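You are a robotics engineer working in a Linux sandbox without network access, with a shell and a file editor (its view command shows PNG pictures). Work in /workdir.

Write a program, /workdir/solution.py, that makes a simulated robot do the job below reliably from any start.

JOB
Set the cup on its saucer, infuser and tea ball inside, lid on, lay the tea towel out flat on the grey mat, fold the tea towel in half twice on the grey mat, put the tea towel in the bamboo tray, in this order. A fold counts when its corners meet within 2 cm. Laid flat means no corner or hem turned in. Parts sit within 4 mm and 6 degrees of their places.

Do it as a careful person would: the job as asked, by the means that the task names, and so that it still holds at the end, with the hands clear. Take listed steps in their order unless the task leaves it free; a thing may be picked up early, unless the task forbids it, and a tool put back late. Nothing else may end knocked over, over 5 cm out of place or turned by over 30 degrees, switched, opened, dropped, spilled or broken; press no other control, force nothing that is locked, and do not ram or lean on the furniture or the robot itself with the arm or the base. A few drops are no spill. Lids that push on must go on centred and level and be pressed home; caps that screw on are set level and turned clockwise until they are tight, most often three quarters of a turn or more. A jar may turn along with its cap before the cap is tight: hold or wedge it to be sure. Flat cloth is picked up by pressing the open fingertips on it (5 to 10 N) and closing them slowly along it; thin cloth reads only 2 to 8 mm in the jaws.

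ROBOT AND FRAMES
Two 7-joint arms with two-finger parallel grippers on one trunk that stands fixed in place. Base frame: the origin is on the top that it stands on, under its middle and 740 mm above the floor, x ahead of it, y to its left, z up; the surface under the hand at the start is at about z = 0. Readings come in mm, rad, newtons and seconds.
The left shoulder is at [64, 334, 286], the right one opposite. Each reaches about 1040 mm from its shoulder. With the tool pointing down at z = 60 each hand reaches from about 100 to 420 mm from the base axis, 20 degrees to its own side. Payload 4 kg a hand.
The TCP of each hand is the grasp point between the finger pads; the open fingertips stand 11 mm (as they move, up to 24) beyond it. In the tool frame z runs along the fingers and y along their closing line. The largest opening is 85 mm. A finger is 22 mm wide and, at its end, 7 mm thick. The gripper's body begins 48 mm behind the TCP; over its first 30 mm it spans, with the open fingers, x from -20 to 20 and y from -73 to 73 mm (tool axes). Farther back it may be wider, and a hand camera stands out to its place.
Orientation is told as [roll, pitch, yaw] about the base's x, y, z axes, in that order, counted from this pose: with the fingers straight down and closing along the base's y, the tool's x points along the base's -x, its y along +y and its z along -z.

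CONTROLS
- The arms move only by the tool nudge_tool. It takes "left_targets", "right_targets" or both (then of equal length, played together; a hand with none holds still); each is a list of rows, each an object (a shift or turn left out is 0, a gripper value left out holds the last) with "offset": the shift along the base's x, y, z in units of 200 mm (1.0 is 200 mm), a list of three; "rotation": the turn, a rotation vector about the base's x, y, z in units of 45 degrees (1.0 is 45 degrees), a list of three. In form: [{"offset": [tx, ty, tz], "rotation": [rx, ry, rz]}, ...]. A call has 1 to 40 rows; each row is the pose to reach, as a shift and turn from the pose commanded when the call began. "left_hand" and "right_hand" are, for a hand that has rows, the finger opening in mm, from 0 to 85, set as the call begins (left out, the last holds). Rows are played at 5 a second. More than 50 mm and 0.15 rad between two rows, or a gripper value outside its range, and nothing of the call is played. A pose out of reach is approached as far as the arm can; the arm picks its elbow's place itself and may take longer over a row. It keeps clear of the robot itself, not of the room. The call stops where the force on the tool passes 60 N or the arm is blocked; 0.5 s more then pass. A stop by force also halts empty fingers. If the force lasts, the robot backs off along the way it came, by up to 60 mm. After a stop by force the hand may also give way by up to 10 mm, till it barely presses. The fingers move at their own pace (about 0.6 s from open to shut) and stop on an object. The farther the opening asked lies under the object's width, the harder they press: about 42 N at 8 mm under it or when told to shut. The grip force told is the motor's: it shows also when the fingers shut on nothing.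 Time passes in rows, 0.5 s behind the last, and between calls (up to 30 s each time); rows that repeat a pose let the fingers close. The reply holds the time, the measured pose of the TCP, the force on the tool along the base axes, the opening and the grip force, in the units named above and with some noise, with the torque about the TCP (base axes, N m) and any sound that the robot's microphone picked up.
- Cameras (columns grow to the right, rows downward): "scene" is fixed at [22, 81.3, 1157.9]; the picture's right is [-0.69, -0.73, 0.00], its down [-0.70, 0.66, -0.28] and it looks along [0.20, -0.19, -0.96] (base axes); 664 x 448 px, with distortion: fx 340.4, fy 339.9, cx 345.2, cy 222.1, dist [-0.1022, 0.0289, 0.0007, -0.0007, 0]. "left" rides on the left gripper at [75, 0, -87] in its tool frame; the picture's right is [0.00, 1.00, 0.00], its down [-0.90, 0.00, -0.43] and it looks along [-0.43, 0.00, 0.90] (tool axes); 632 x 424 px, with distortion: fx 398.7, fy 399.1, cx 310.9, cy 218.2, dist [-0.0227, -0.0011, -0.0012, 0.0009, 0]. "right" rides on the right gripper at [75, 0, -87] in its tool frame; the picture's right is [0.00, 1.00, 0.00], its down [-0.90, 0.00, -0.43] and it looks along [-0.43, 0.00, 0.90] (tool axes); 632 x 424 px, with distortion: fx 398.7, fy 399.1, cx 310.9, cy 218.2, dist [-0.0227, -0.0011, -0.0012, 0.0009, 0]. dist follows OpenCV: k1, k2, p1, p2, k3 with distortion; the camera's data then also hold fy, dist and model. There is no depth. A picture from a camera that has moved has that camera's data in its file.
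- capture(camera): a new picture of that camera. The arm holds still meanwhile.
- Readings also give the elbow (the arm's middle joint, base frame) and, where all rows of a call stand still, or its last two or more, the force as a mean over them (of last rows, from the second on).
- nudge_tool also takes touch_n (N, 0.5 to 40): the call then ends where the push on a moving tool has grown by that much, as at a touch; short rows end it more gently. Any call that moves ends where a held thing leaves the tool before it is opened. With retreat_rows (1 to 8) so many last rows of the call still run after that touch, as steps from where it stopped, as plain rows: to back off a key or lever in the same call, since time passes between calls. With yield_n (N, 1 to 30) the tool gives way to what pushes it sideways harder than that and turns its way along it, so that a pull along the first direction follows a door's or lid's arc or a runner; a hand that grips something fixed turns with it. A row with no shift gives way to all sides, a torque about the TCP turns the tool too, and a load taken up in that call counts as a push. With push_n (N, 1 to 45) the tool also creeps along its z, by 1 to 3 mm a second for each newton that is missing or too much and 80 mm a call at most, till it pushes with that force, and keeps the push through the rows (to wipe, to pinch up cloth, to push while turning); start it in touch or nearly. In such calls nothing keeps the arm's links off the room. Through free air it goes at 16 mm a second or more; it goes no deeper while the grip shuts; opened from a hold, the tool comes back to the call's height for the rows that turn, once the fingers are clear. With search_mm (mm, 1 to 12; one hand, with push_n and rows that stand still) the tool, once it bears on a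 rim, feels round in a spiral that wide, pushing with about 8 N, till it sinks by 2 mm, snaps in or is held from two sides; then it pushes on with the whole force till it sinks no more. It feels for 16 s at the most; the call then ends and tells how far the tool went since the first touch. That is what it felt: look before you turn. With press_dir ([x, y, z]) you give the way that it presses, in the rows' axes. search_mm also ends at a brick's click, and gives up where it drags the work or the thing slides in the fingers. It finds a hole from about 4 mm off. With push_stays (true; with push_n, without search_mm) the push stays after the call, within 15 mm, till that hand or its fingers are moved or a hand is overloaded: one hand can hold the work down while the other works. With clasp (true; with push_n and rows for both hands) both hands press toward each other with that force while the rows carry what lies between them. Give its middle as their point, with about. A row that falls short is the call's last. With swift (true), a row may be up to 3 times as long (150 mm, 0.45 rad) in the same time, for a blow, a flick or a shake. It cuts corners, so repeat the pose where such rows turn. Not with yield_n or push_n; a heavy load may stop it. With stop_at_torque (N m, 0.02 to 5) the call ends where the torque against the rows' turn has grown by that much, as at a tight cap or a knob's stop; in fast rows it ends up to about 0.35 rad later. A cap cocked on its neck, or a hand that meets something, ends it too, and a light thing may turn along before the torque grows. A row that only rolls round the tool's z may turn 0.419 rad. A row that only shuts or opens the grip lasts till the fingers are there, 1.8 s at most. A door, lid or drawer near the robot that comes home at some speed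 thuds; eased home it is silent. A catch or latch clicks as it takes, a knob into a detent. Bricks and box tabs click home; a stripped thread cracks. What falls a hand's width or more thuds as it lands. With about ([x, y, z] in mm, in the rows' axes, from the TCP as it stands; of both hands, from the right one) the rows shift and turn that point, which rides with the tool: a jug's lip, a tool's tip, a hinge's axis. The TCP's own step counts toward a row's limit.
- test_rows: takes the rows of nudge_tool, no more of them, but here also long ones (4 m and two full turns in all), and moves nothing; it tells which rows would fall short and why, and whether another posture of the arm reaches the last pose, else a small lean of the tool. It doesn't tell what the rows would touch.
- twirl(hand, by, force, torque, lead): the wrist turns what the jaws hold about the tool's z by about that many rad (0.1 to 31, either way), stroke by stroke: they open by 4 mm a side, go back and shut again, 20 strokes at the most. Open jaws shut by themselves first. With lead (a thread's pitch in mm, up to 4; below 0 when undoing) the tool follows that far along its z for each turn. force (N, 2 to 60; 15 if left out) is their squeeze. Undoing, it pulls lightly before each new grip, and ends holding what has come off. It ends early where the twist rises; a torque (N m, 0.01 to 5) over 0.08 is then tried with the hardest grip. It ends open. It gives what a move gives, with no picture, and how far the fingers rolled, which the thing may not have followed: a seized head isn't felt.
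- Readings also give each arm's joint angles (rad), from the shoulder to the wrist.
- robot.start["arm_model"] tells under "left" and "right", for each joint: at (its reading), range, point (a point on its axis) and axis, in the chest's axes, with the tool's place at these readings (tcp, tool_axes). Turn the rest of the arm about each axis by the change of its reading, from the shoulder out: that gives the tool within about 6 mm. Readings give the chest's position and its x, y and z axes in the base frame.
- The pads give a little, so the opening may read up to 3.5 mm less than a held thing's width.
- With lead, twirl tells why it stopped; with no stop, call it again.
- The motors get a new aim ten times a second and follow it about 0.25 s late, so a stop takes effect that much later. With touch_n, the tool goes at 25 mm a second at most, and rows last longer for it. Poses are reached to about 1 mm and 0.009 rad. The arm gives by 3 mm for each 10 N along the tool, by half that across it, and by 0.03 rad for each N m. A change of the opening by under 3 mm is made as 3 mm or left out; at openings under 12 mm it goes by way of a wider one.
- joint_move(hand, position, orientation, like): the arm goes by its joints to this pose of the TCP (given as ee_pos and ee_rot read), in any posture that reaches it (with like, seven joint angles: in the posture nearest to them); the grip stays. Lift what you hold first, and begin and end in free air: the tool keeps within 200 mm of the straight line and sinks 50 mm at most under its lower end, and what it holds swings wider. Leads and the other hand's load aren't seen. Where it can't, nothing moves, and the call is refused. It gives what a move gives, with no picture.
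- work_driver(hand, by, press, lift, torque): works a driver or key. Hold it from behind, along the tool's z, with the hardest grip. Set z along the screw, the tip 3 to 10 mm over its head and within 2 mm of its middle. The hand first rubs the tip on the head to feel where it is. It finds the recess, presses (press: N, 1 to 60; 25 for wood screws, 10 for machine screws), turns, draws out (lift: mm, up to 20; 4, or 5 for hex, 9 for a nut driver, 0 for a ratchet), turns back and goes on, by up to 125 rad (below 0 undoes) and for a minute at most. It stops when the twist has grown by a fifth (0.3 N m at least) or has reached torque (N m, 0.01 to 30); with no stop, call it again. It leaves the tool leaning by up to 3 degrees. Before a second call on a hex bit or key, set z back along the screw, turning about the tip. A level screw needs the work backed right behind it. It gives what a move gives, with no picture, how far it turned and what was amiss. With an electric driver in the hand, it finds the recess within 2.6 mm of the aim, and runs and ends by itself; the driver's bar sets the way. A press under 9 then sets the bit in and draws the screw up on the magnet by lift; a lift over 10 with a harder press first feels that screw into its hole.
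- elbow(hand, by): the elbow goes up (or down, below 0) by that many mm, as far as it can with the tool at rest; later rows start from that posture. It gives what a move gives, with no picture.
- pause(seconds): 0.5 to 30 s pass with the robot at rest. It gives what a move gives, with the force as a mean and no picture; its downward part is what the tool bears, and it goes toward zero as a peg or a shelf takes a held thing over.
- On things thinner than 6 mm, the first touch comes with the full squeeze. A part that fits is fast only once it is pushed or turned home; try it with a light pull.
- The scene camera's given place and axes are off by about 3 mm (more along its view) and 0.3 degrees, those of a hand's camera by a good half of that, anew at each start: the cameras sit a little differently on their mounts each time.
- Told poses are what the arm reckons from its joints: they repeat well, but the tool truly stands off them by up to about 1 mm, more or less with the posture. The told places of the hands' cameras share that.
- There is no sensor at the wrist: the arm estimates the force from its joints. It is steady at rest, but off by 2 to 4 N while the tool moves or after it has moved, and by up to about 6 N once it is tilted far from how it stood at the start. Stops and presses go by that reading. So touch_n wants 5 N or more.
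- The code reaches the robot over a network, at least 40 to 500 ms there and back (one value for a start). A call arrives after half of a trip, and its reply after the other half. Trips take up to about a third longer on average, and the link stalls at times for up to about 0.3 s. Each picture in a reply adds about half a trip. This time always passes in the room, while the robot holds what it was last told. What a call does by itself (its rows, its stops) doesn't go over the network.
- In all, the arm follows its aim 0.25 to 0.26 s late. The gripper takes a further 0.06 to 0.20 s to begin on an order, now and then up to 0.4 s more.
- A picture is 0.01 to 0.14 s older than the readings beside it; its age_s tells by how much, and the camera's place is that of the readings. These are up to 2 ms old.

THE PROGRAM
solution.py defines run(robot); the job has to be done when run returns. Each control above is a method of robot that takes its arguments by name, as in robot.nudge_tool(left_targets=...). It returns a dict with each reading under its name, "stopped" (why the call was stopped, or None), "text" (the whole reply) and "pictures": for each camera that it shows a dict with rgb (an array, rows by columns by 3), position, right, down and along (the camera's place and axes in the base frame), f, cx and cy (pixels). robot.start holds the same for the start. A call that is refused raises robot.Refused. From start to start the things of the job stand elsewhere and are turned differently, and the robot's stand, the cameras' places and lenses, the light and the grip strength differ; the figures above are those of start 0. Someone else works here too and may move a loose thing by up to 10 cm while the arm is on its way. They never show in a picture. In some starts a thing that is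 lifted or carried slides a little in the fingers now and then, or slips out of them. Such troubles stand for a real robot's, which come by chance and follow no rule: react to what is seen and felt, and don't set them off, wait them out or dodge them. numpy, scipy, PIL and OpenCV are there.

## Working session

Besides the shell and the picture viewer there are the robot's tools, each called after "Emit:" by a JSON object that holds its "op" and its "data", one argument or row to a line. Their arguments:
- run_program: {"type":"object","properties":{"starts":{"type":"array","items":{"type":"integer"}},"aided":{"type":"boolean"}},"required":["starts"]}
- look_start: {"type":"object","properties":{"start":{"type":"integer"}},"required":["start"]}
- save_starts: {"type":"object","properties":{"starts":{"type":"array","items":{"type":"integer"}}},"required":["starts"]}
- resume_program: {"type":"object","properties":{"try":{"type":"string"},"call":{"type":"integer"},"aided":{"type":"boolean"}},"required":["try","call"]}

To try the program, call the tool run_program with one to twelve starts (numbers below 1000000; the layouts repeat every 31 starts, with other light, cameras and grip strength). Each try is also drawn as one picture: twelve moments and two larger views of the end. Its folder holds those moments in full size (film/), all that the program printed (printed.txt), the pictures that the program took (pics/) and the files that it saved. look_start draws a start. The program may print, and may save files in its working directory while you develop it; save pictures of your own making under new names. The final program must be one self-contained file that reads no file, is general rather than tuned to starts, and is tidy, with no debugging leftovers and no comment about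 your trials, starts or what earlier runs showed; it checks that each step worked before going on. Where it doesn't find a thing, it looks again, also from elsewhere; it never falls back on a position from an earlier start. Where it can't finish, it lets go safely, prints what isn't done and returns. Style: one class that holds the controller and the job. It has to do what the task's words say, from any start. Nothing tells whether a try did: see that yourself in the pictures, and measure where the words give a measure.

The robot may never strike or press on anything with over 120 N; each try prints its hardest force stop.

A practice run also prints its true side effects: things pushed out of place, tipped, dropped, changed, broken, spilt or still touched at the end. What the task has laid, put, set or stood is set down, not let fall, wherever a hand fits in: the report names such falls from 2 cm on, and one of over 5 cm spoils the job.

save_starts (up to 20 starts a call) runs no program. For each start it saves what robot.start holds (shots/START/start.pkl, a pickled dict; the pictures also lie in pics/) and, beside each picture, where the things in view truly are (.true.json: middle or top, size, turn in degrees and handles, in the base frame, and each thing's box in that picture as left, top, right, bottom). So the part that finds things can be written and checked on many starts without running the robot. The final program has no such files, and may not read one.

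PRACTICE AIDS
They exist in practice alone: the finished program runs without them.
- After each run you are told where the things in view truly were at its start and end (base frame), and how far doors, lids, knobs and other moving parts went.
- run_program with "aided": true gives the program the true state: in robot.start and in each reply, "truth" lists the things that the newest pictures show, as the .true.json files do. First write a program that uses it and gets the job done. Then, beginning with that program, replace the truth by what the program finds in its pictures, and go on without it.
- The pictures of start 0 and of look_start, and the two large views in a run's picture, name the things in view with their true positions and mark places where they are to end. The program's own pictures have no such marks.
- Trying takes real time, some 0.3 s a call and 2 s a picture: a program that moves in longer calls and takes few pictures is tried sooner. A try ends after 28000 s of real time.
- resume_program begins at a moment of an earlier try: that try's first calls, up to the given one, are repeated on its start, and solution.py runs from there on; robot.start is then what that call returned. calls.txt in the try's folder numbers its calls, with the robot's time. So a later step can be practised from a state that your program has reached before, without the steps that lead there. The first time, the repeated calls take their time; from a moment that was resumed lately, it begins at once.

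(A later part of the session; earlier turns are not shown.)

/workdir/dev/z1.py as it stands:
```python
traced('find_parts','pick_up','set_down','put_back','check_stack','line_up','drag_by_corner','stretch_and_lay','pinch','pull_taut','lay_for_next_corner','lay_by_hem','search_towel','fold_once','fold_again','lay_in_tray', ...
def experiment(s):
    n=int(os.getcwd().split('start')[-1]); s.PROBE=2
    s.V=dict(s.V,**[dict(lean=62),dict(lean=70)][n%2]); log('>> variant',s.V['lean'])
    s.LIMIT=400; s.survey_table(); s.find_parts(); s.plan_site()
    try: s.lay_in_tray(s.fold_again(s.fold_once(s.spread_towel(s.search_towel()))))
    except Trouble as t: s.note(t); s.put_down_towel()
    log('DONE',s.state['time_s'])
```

View /workdir/dev/o.png

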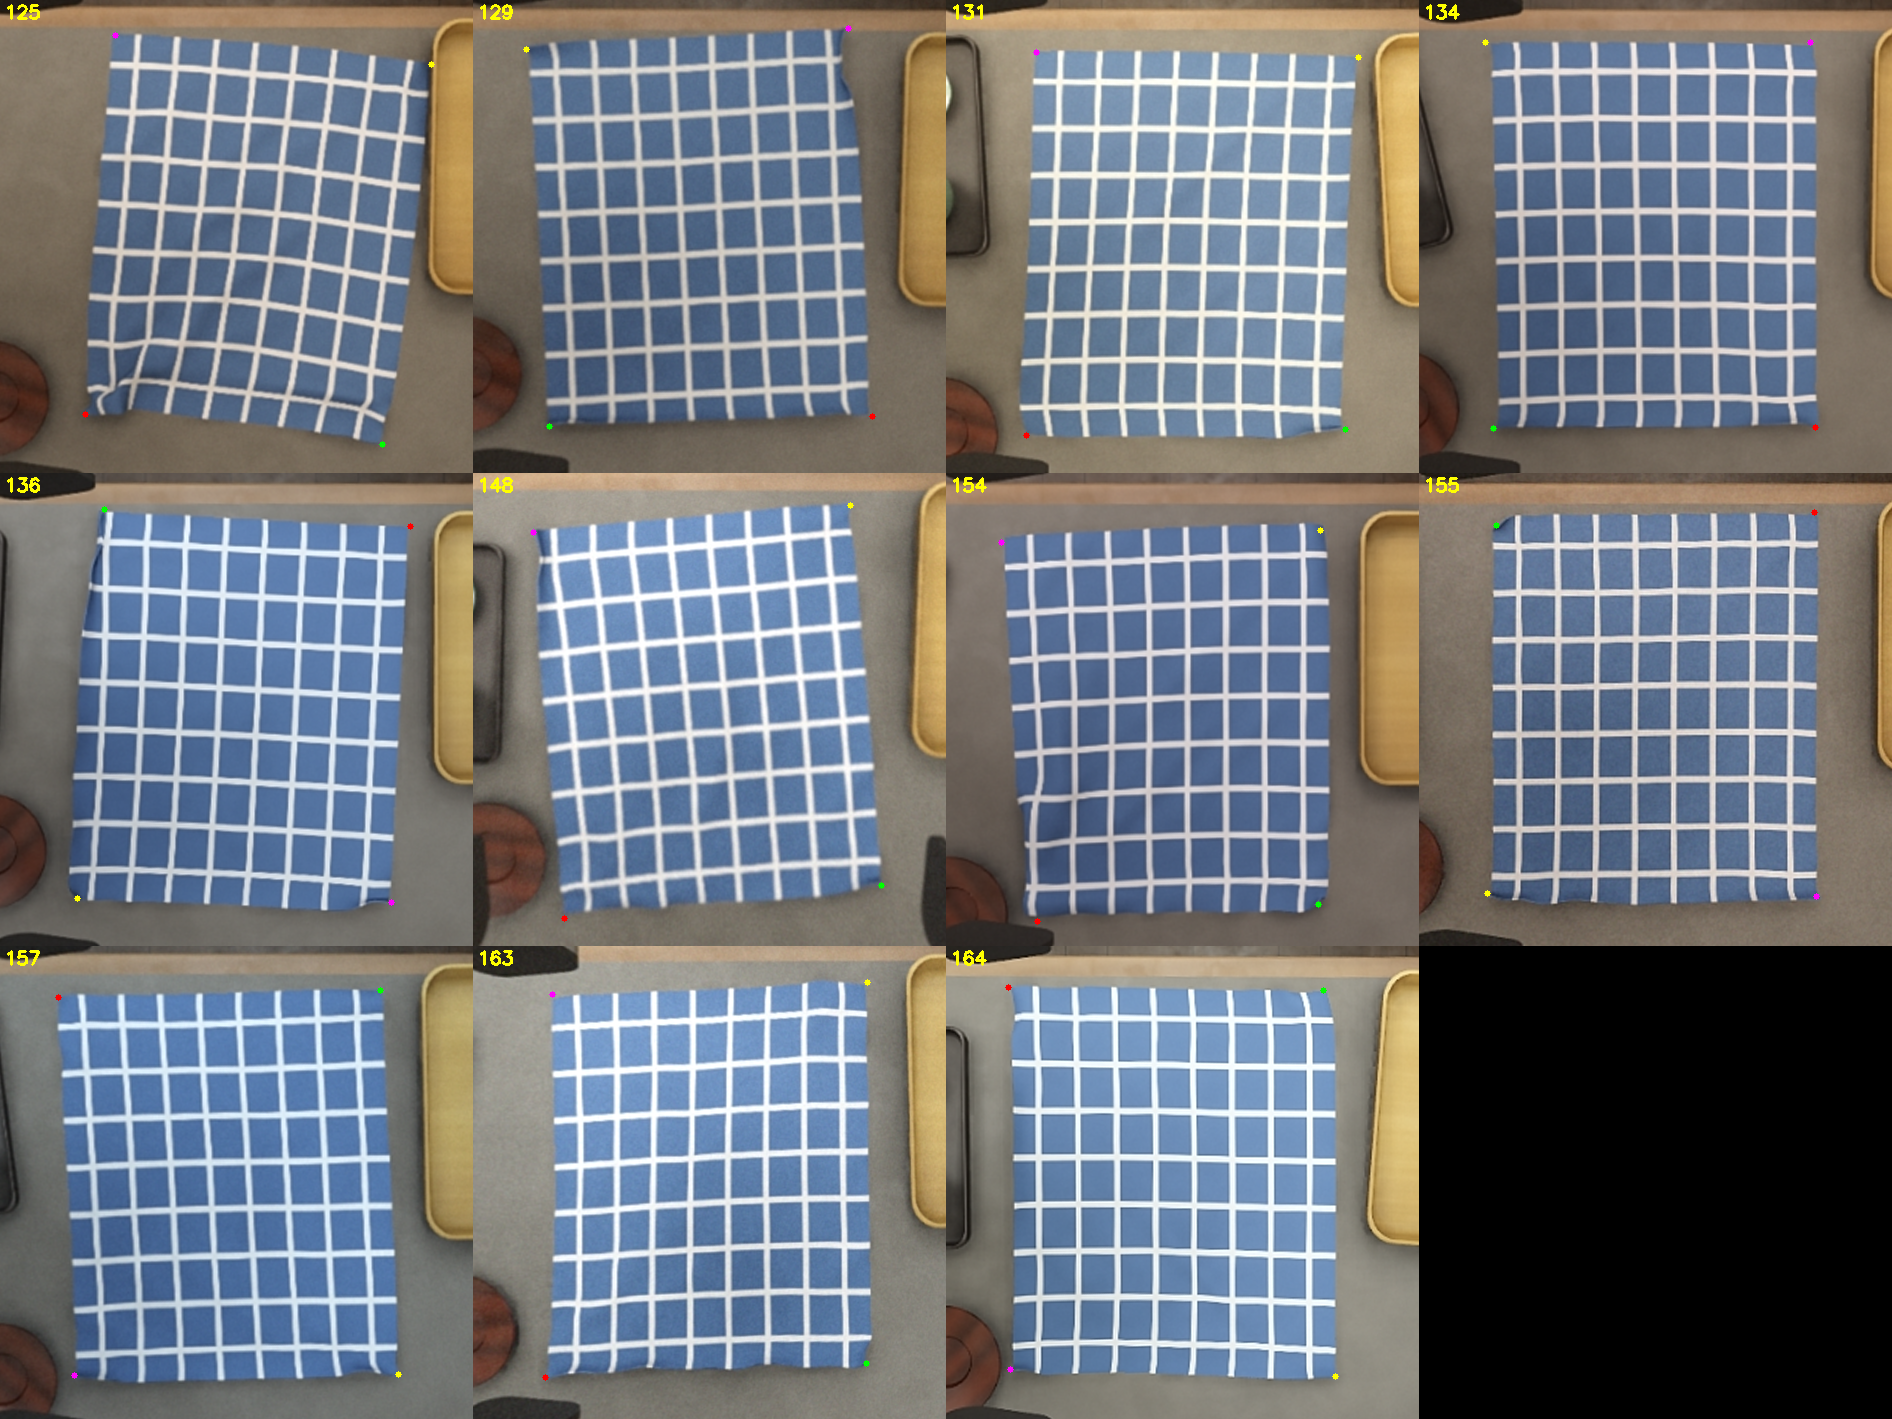

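```bash
cd /workdir/dev; wc -l p_*.py harness.py z1.py; cat p_head.py p_geom.py
```

```text
  551 p_cloth.py
   96 p_clothvis.py
  334 p_geom.py
   86 p_head.py
  141 p_see.py
  157 p_tea.py
  105 harness.py
    8 z1.py
 1478 total
"""Assemble a tea cup on its saucer, then spread, fold and put away a tea towel.

Lengths are in mm and angles in degrees, in the robot's base frame. A hand's pose
is the vector [x, y, z, yaw, pitch, roll] of its shut fingertips: pitch leans the
fingers toward the azimuth yaw (away from the hand camera) and roll leans them
along their closing line.
"""
from itertools import permutations, product

import cv2
import numpy as np
from scipy.spatial.transform import Rotation

HANDS = ("left", "right")
OTHER = {"left": "right", "right": "left"}
UP = np.array([0.0, 0.0, 1.0])

# The robot.
TOOL_DOWN = np.diag([-1.0, 1.0, -1.0])
TIP = 24.0                      # shut fingertips beyond the TCP
WRIST = 334.0                   # wrist joint behind the fingertips
UPPER_ARM, FOREARM = 421.0, 314.0
CAMERA_PLACE = np.array([75.0, 0.0, -87.0 - TIP])
CAMERA_AXIS = np.array([-0.43, 0.0, 0.903])
OPEN = 85.0
REST = {"left": np.array([430.0, 225.0, 240.0]), "right": np.array([490.0, -535.0, 300.0])}

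# Where both hands reach well, and the views that cover the table round it: hand, point, yaw, distance, pitch.
WORK = np.array([350.0, -200.0, 0.0])
VIEWS = (("left", (350, -200, 0), 135, 570, -20), ("right", (545, -430, 0), 180, 530, -12),
         ("left", (140, 30, 20), 165, 440, -12))
ELSEWHERE = np.array([[0, 0, 0], [70, 60, 0], [40, -90, 0]])

# A hue is log(R/G), log(B/G) against the mat's grey.
GREY, BAMBOO = (0.0, 0.0), (0.12, -0.39)

# The tea set; heights count from each part's foot. An edge is a ring (radius, height, rounding), with
# the rounding negative where it faces inward. "grip" is how high the fingertips go and what width they
# meet; "seat" is what the part goes on, how high its foot then is, and how much higher is a miss.
PARTS = {
    "saucer": {"radius": 52, "height": 15, "hue": (0.33, -0.08), "bright": 0, "edges": [(50.8, 12.0, 1.0)]},
    "cup": {"radius": 30, "height": 70, "hue": (-0.15, -0.04), "bright": 1,
            "edges": [(27.7, 68.7, 2.1), (26.5, 69.3, -0.5), (19.5, 19.3, 10.0)],
            "grip": (36, 60), "seat": ("saucer", 5, 2.5)},
    "infuser": {"radius": 30, "height": 49, "hue": GREY, "bright": 1,
                "edges": [(28.5, 48.3, 1.0), (22.7, 48.4, -1.0), (19.4, 2.5, 4.0)],
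                "grip": (35, 58), "seat": ("cup", 32, 4)},
    "ball": {"radius": 13, "height": 24, "hue": (-0.05, -0.32), "bright": 0, "edges": [(0.0, 12.3, 12.6)],
             "grip": (7, 24), "seat": ("infuser", 5, None)},
    "lid": {"radius": 30, "height": 30, "hue": (-0.14, -0.02), "bright": 1, "edges": [(27.8, 9.0, 2.2)],
            "grip": (16, 16), "seat": ("infuser", 42, 4)},
}
TRAY_FLOOR = 4.0
ORDER = ("cup", "infuser", "ball", "lid")

# The towel: its sides and, as shares of a side, where the first white stripe runs and how far apart they are.
LONG, SHORT = 360.0, 300.0
STRIPE, STRIPE_PITCH = 0.08, 0.12
SURE = 0.6                      # stripe score from which a tip is taken for a corner
FLAT = 11.5                     # how far a corner or hem may fall short on a flat towel
PINCH, WIDE = 37.0, 62.0        # openings for a pinch
SIDE_LEAN, SIDE_OPENING = 58.0, 52.0            # of the hand that takes hems from the side
OVERHANG = 18.0                 # of those hems over the table's edge


class Trouble(Exception):
    """A step did not work out."""


class TeaService:
    """The controller and the job."""

    def __init__(self, robot):
        self.robot = robot
        self.state = robot.start
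        self.shoulder = {"left": np.array([60.0, 330.0, 286.0]), "right": np.array([60.0, -330.0, 286.0])}
        self.holding = set()
        self.grey = {}
        self.fixtures = [self.post([0, 0], 50, 160), self.post([0, 0], 25, 1000), self.post(self.shoulder["right"], 82, 700)]
        self.feet, self.stacked = {}, []
        self.mat = self.tea_tray = self.tray = self.site = self.across = self.along = None
        self.random = np.random.default_rng(0)

    @staticmethod
    def note(trouble):
        print(f"Trying again: {trouble}.")

    # ------------------------------------------------------------------ geometry

    @staticmethod
    def azimuth(d):
        return np.degrees(np.arctan2(d[1], d[0]))

    @staticmethod
    def heading(angle):
        return np.array([np.cos(np.radians(angle)), np.sin(np.radians(angle)), 0.0])

    @staticmethod
    def wrapped(angle):
        return (angle + 180) % 360 - 180

    @staticmethod
    def unit(d):
        return d / max(np.linalg.norm(d), 1e-9)

    @staticmethod
    def cross(a, b):
        return a[..., 0] * b[..., 1] - a[..., 1] * b[..., 0]

    @staticmethod
    def gap(a, b):
        """Distance seen from above."""
        return np.hypot(a[..., 0] - b[..., 0], a[..., 1] - b[..., 1])

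    @staticmethod
    def axes(pose):
        """The tool's axes, as columns."""
        turn = Rotation.from_euler("z", pose[3], degrees=True)
        lean = Rotation.from_rotvec([pose[5], -pose[4], 0.0], degrees=True)
        return (turn * lean).as_matrix() @ TOOL_DOWN

    @staticmethod
    def fingers(pose):
        """The direction in which the fingers point, for one pose or many."""
        yaw, pitch, roll = np.radians(pose[..., 3]), np.radians(pose[..., 4]), np.radians(pose[..., 5])
        lean = np.hypot(pitch, roll)
        k = np.sinc(lean / np.pi)
        return np.stack([k * (pitch * np.cos(yaw) - roll * np.sin(yaw)),
                         k * (pitch * np.sin(yaw) + roll * np.cos(yaw)), -np.cos(lean)], -1)

    def bearing(self, hand, point):
        return self.azimuth(point[:3] - self.shoulder[hand])

    def twist(self, hand, pose):
        """Yaw counted from the arm's own direction; the wrist has its stops at 0 and 360."""
        return pose[3] - self.bearing(hand, pose)

    def make_pose(self, hand, point, yaw, pitch=0.0, roll=0.0):
        bearing = self.bearing(hand, point)
        return np.array([*point[:3], bearing + (yaw - bearing) % 360, pitch, roll])

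    def in_reach(self, hand, pose):
        """Whether elbow and wrist stay inside their ranges, for one pose or many."""
        along = self.fingers(pose)
        wrist = pose[..., :3] - WRIST * along - self.shoulder[hand]
        span, out = np.linalg.norm(wrist, axis=-1), np.hypot(wrist[..., 0], wrist[..., 1])
        bend = np.arccos(np.clip((FOREARM ** 2 + span ** 2 - UPPER_ARM ** 2) / (2 * FOREARM * span), -1, 1))
        slope = np.arctan2(wrist[..., 2], out) - bend
        outward = (wrist[..., :2] * along[..., :2]).sum(-1) / out
        straightness = outward * np.cos(slope) + along[..., 2] * np.sin(slope)
        return (span > 266) & (span < 710) & (straightness > np.cos(np.radians(108)))

    def eased(self, hand, pose):
        """The pose, turned and leaned as little as it takes to bring it into reach."""
        pose = pose.copy()
        pose[3] = self.bearing(hand, pose) + np.clip(self.twist(hand, pose), 22, 338)
        outward = self.heading(-self.twist(hand, pose))[:2]
        leans = np.arange(0, 80, 0.5)
        tries = np.tile(pose, (2 * len(leans), 1))
        tries[:, 4:] += np.stack([leans, -leans], 1).reshape(-1, 1) * outward
        return tries[np.argmax(self.in_reach(hand, tries))]

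    @staticmethod
    def shifted(pose, shift):
        return pose + np.r_[shift, 0.0, 0.0, 0.0]

    # -------------------------------------------------------------------- motion

    def command(self, name, **arguments):
        reply = getattr(self.robot, name)(**arguments)
        if "left_ee_pos" in reply:
            self.state = reply
        return reply

    def describe(self, tip, turn, rough):
        """The pose for a place and a rotation from the tool's zero, with the yaw that is nearest to a rough one."""
        x, y, z, w = turn.as_quat()
        yaw = 2 * np.degrees(np.arctan2(z, w))
        lean = (Rotation.from_euler("z", -yaw, degrees=True) * turn).as_rotvec(degrees=True)
        return np.r_[tip, rough + self.wrapped(yaw - rough), -lean[1], lean[0]]

    def pose(self, hand):
        turn = Rotation.from_euler("xyz", self.state[hand + "_ee_rot"])
        tip = np.array(self.state[hand + "_ee_pos"]) - TIP * turn.apply(UP)
        wound = np.degrees(sum(self.state[hand + "_joint angles"][4::2])) * (1 if hand == "right" else -1)
        return self.describe(tip, turn, self.bearing(hand, tip) + 180 + wound)

    def width(self, hand):
        return self.state[hand + "_gripper_width"]

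    def rows_through(self, paths, step, rigid):
        """Poses, one for each row and hand, that lead through the given waypoints in step."""
        rows = {hand: [self.pose(hand)] for hand in paths}
        for leg in range(max(len(path) for path in paths.values())):
            ends = {hand: path[min(leg, len(path) - 1)] for hand, path in paths.items()}
            if not rigid:
                ends = {hand: self.eased(hand, end) for hand, end in ends.items()}
            count = 1
            while True:
                pieces, worst = {}, 0.0
                for hand, end in ends.items():
                    piece = list(np.linspace(rows[hand][-1], end, count + 1))
                    if not rigid:
                        piece[1:-1] = [self.eased(hand, pose) for pose in piece[1:-1]]
                    change = np.diff(piece, axis=0)
                    tcp = np.array(piece)[:, :3] - TIP * self.fingers(np.array(piece))
                    turn = np.hypot(np.abs(change[:, 3]), np.linalg.norm(change[:, 4:], axis=1))
                    worst = max(worst, np.linalg.norm(np.diff(tcp, axis=0), axis=1).max() / step, turn.max() / 7.8)
                    pieces[hand] = piece[1:]
                if worst <= 1:
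                    break
                if count > 150:
                    raise Trouble("no smooth way for the arm")
                count = max(count + 1, int(count * min(worst, 8)))
            for hand, piece in pieces.items():
                rows[hand] += piece
        return rows

    def move(self, paths, step=47.0, opening=None, hold=0, rigid=False, **options):
        """Lead each hand through its waypoints. Returns why the move was stopped, if it was.

        Unless rigid is set, a hand may lean a little to keep within reach.
        """
        paths = {hand: list(np.atleast_2d(path)) for hand, path in paths.items()}
        rows = {hand: poses + poses[-1:] * hold for hand, poses in self.rows_through(paths, step, rigid).items()}
        for first in range(0, max(len(poses) for poses in rows.values()) - 1, 40):
            arguments, goals = dict(options), {}
            for hand, poses in rows.items():
                frames = [self.axes(pose) for pose in poses[first:first + 41]]
                tcps = [pose[:3] - TIP * frame[:, 2] for pose, frame in zip(poses[first:], frames)]
                arguments[hand + "_targets"] = [
                    {"offset": ((tcp - tcps[0]) / 200).tolist(),
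                     "rotation": (Rotation.from_matrix(frame @ frames[0].T).as_rotvec(degrees=True) / 45).tolist()}
                    for tcp, frame in zip(tcps[1:], frames[1:])]
                goals[hand] = poses[first + len(frames) - 1]
                if opening is not None:
                    arguments[hand + "_hand"] = float(opening)
            stopped = self.command("nudge_tool", **arguments)["stopped"]
            if stopped:
                return stopped
            if "push_n" not in options and any(
                    np.linalg.norm(self.pose(hand)[:3] - goal[:3]) > 12 for hand, goal in goals.items()):
                return "fell short"
        return None

    def go(self, paths, **options):
        """A move that has to arrive."""
        stopped = self.move(paths, **options)
        if stopped:
            raise Trouble(stopped)

    def grip(self, hands, opening, **options):
        self.move({hand: self.pose(hand) for hand in hands}, opening=opening, rigid=True, **options)

    def raised(self, hand, height):
        """The hand's present pose, but at least that high."""
        pose = self.pose(hand)
        pose[2] = max(pose[2], height)
        return pose

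    def take_posture(self, hand, pose, wrist=1.2):
        """Go to a pose by the joints: the elbow above the line from shoulder to wrist, the wrist bent about so."""
        axes, mirror = self.axes(pose), 1 if hand == "right" else -1
        line = pose[:3] - WRIST * axes[:, 2] - self.shoulder[hand]
        span = min(np.linalg.norm(line), UPPER_ARM + FOREARM)
        rise = np.arccos((UPPER_ARM ** 2 + span ** 2 - FOREARM ** 2) / (2 * UPPER_ARM * span))
        elbow = np.arccos((span ** 2 - UPPER_ARM ** 2 - FOREARM ** 2) / (2 * UPPER_ARM * FOREARM))
        like = [mirror * np.radians(self.azimuth(line)), np.arccos(line[2] / span) - rise, 0.0, elbow, 0.0, wrist,
                mirror * np.radians(self.twist(hand, pose) - 180)]
        self.command("joint_move", hand=hand, position=(pose[:3] - TIP * axes[:, 2]).tolist(),
                     orientation=Rotation.from_matrix(axes @ TOOL_DOWN).as_euler("xyz").tolist(), like=np.array(like).tolist())

    def straighten(self, hand):
        """Bring a wandering elbow back up."""
        if abs(self.state[hand + "_joint angles"][2]) > 0.7:
            try:
                self.take_posture(hand, self.pose(hand))
            except self.robot.Refused:
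                self.command("elbow", hand=hand, by=200)

    # ------------------------------------------------------------- keeping clear

    def hand_shape(self, pose, opening):
        """Centres and radii of balls that cover the fingers, the camera and the wrist."""
        half = opening / 2
        paired = ((0, half + 3, -12, 12), (0, half + 8, -34, 14), (0, half / 2 + 34, -64, 21),
                  (0, 42, -98, 30), (78, 30, -115, 28))
        balls = np.array([[x, side * y, z, radius] for x, y, z, radius in paired for side in (1, -1)]
                         + [[0, 0, -back, 48] for back in (160, 220, 280, WRIST)])
        return pose[:3] + balls[:, :3] @ self.axes(pose).T, balls[:, 3]

    def outside(self, thing, points):
        """How far points lie outside a thing's footprint, a rectangle with rounded corners."""
        offset = points - thing["centre"]
        local = np.stack([offset @ self.heading(thing["yaw"] + turn) for turn in (0, 90)], -1)
        excess = np.abs(local) - thing["half"] + thing["rounding"]
        return np.linalg.norm(np.maximum(excess, 0), axis=-1) + np.minimum(excess.max(-1), 0) - thing["rounding"]

    def clearance(self, pose, opening, things):
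        """The least distance between a hand and any of the things; of the bamboo tray only the rim counts."""
        centres, radii = self.hand_shape(pose, opening)
        room = []
        for thing in things:
            beside = self.outside(thing, centres)
            beside = np.maximum(beside, -beside - 8 if thing is self.tray else 0)
            room.append(np.hypot(np.maximum(beside, 0), np.maximum(centres[:, 2] - thing["top"], 0)) - radii)
        return np.min(room)

    def between_hands(self, poses, opening):
        (first, radii), (second, others) = (self.hand_shape(pose, opening) for pose in poses)
        return (np.linalg.norm(first[:, None] - second, axis=-1) - radii[:, None] - others).min()

    def cleared(self, hand, pose, opening):
        """The pose, leaned as little as it takes to keep the hand off the things around."""
        for lean in range(0, 36, 7):
            tries = [pose + np.r_[0, 0, 0, 0, lean * self.heading(way)[:2]] for way in range(0, 360, 45)]
            room = [self.clearance(one, opening, self.obstacles()) if self.in_reach(hand, one) else -1 for one in tries]
            if max(room) > 3:
                return tries[np.argmax(room)]
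        return pose

    @staticmethod
    def block(centre, yaw, half, rounding, top):
        return {"centre": np.r_[centre[:2], 0.0], "yaw": yaw, "half": np.array(half), "rounding": rounding, "top": top}

    def post(self, centre, radius, top):
        return self.block(centre, 0.0, radius, radius, top)

    def obstacles(self, but=None):
        """What the hands have to keep off, as far as it has been seen."""
        parts = [self.post(foot, PARTS[name]["radius"], foot[2] + PARTS[name]["height"])
                 for name, foot in self.feet.items() if name != but]
        return self.fixtures + parts + [tray for tray in (self.tea_tray, self.tray) if tray]

    def rest_pose(self, hand):
        """Where a hand waits, out of the other's way and sight."""
        return self.make_pose(hand, REST[hand], self.bearing(hand, REST[hand]) + 180)

    def way_up(self, hand):
        """A pose above the hand's present one; the left hand also draws away from the right arm's base."""
        away = self.pose(hand)[:3] - self.shoulder["right"]
        room = max(0, 220 - np.hypot(*away[:2])) if hand == "left" else 0
        return self.shifted(self.raised(hand, 160), room * self.unit(away * [1, 1, 0]))

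    def retire(self, hand):
        return [self.way_up(hand), self.rest_pose(hand)]

    # ------------------------------------------------------------------- cameras

    def capture(self, camera):
        """A new picture, with a mask of what it shows of the room: all but the fingers."""
        picture = dict(self.command("capture", camera=camera)["pictures"][camera])
        picture["seen"] = np.pad(np.ones(np.array(picture["rgb"].shape[:2]) - 4, np.float32), 2)
        if camera in HANDS:
            pose, inner = self.pose(camera), self.width(camera) / 2 - 1
            tips = -13 * (self.width(camera) / OPEN) ** 3 + 2
            finger = np.array([[x, y, z] for x in (-13, 13)
                               for y, z in ((inner, tips), (inner + 11, tips), (inner, -65), (inner + 55, -65))])
            for side in (1, -1):
                outline = self.project(picture, pose[:3] + (finger * [1, side, 1]) @ self.axes(pose).T)
                cv2.fillConvexPoly(picture["seen"], cv2.convexHull(outline.astype(np.int32)), 0)
        red, green, blue = cv2.split(np.log(cv2.GaussianBlur(picture["rgb"].astype(np.float32), (0, 0), 0.7) + 8))
        picture["tones"] = cv2.merge([red - green, blue - green, green])
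        if camera not in self.grey:
            tones, seen, _ = self.top_view(picture, "tones", WORK, 180, 3)
            self.grey[camera] = np.median(tones[seen], 0)
        picture["grey"] = self.grey[camera]
        picture["tones"] -= picture["grey"]
        return picture

    @staticmethod
    def project(picture, points):
        """Pixel places of points of the base frame."""
        ray = points - picture["position"]
        depth = np.maximum(ray @ picture["along"], 1e-3)
        x = np.clip(ray @ picture["right"] / depth, -1.5, 1.5)
        y = np.clip(ray @ picture["down"] / depth, -1.5, 1.5)
        k1, k2, p1, p2, k3 = picture.get("dist", np.zeros(5))
        r2 = x * x + y * y
        radial = 1 + r2 * (k1 + r2 * (k2 + r2 * k3))
        column = picture["f"] * (x * radial + 2 * p1 * x * y + p2 * (r2 + 2 * x * x)) + picture["cx"]
        row = picture.get("fy", picture["f"]) * (y * radial + p1 * (r2 + 2 * y * y) + 2 * p2 * x * y) + picture["cy"]
        return np.stack([column, row], -1)

    @staticmethod
    def sample(image, places):
        places = places.astype(np.float32)
        return cv2.remap(image, places[..., 0], places[..., 1], cv2.INTER_LINEAR)

    def top_view(self, picture, layer, centre, half, scale=1.0):
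        """The level plane through centre, as seen from above, and which part of it the picture shows.

        Returns the image, the mask and the place of the image's first pixel; columns run along x
        and rows along y, scale mm each.
        """
        origin = np.asarray(centre, float) - [half, half, 0]
        count = int(2 * half / scale)
        x, y = np.meshgrid(*[np.arange(0, count + 4, 4) * scale] * 2)
        coarse = self.project(picture, origin + np.stack([x, y, 0 * x], -1)).astype(np.float32)
        pixels = self.sample(coarse, np.stack(np.meshgrid(*[np.arange(count) / 4] * 2), -1))
        return self.sample(picture[layer], pixels), self.sample(picture["seen"], pixels) > 0.5, origin

    def view_pose(self, hand, point, yaw, distance, pitch):
        """A pose from which the point shows in the middle of the picture's unhidden part."""
        pose = self.make_pose(hand, point, yaw, pitch)
        sight = self.unit(CAMERA_AXIS + [0.06, 0.0, 0.03])
        for _ in range(8):
            pose[:3] = point - self.axes(pose) @ (CAMERA_PLACE + distance * sight)
            pose = self.eased(hand, pose)
        return pose

    def look(self, hand, point, yaw, distance, pitch=-12):
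        """A picture of the point from one hand, while the other hand waits or keeps its hold."""
        goals = {hand: self.view_pose(hand, point, yaw, distance, pitch)}
        if OTHER[hand] not in self.holding:
            goals[OTHER[hand]] = self.rest_pose(OTHER[hand])
        if min(self.pose(free)[2] for free in goals) < 150:
            self.move({free: self.way_up(free) for free in goals})
        self.move(goals, opening=OPEN)
        return self.capture(hand)
```

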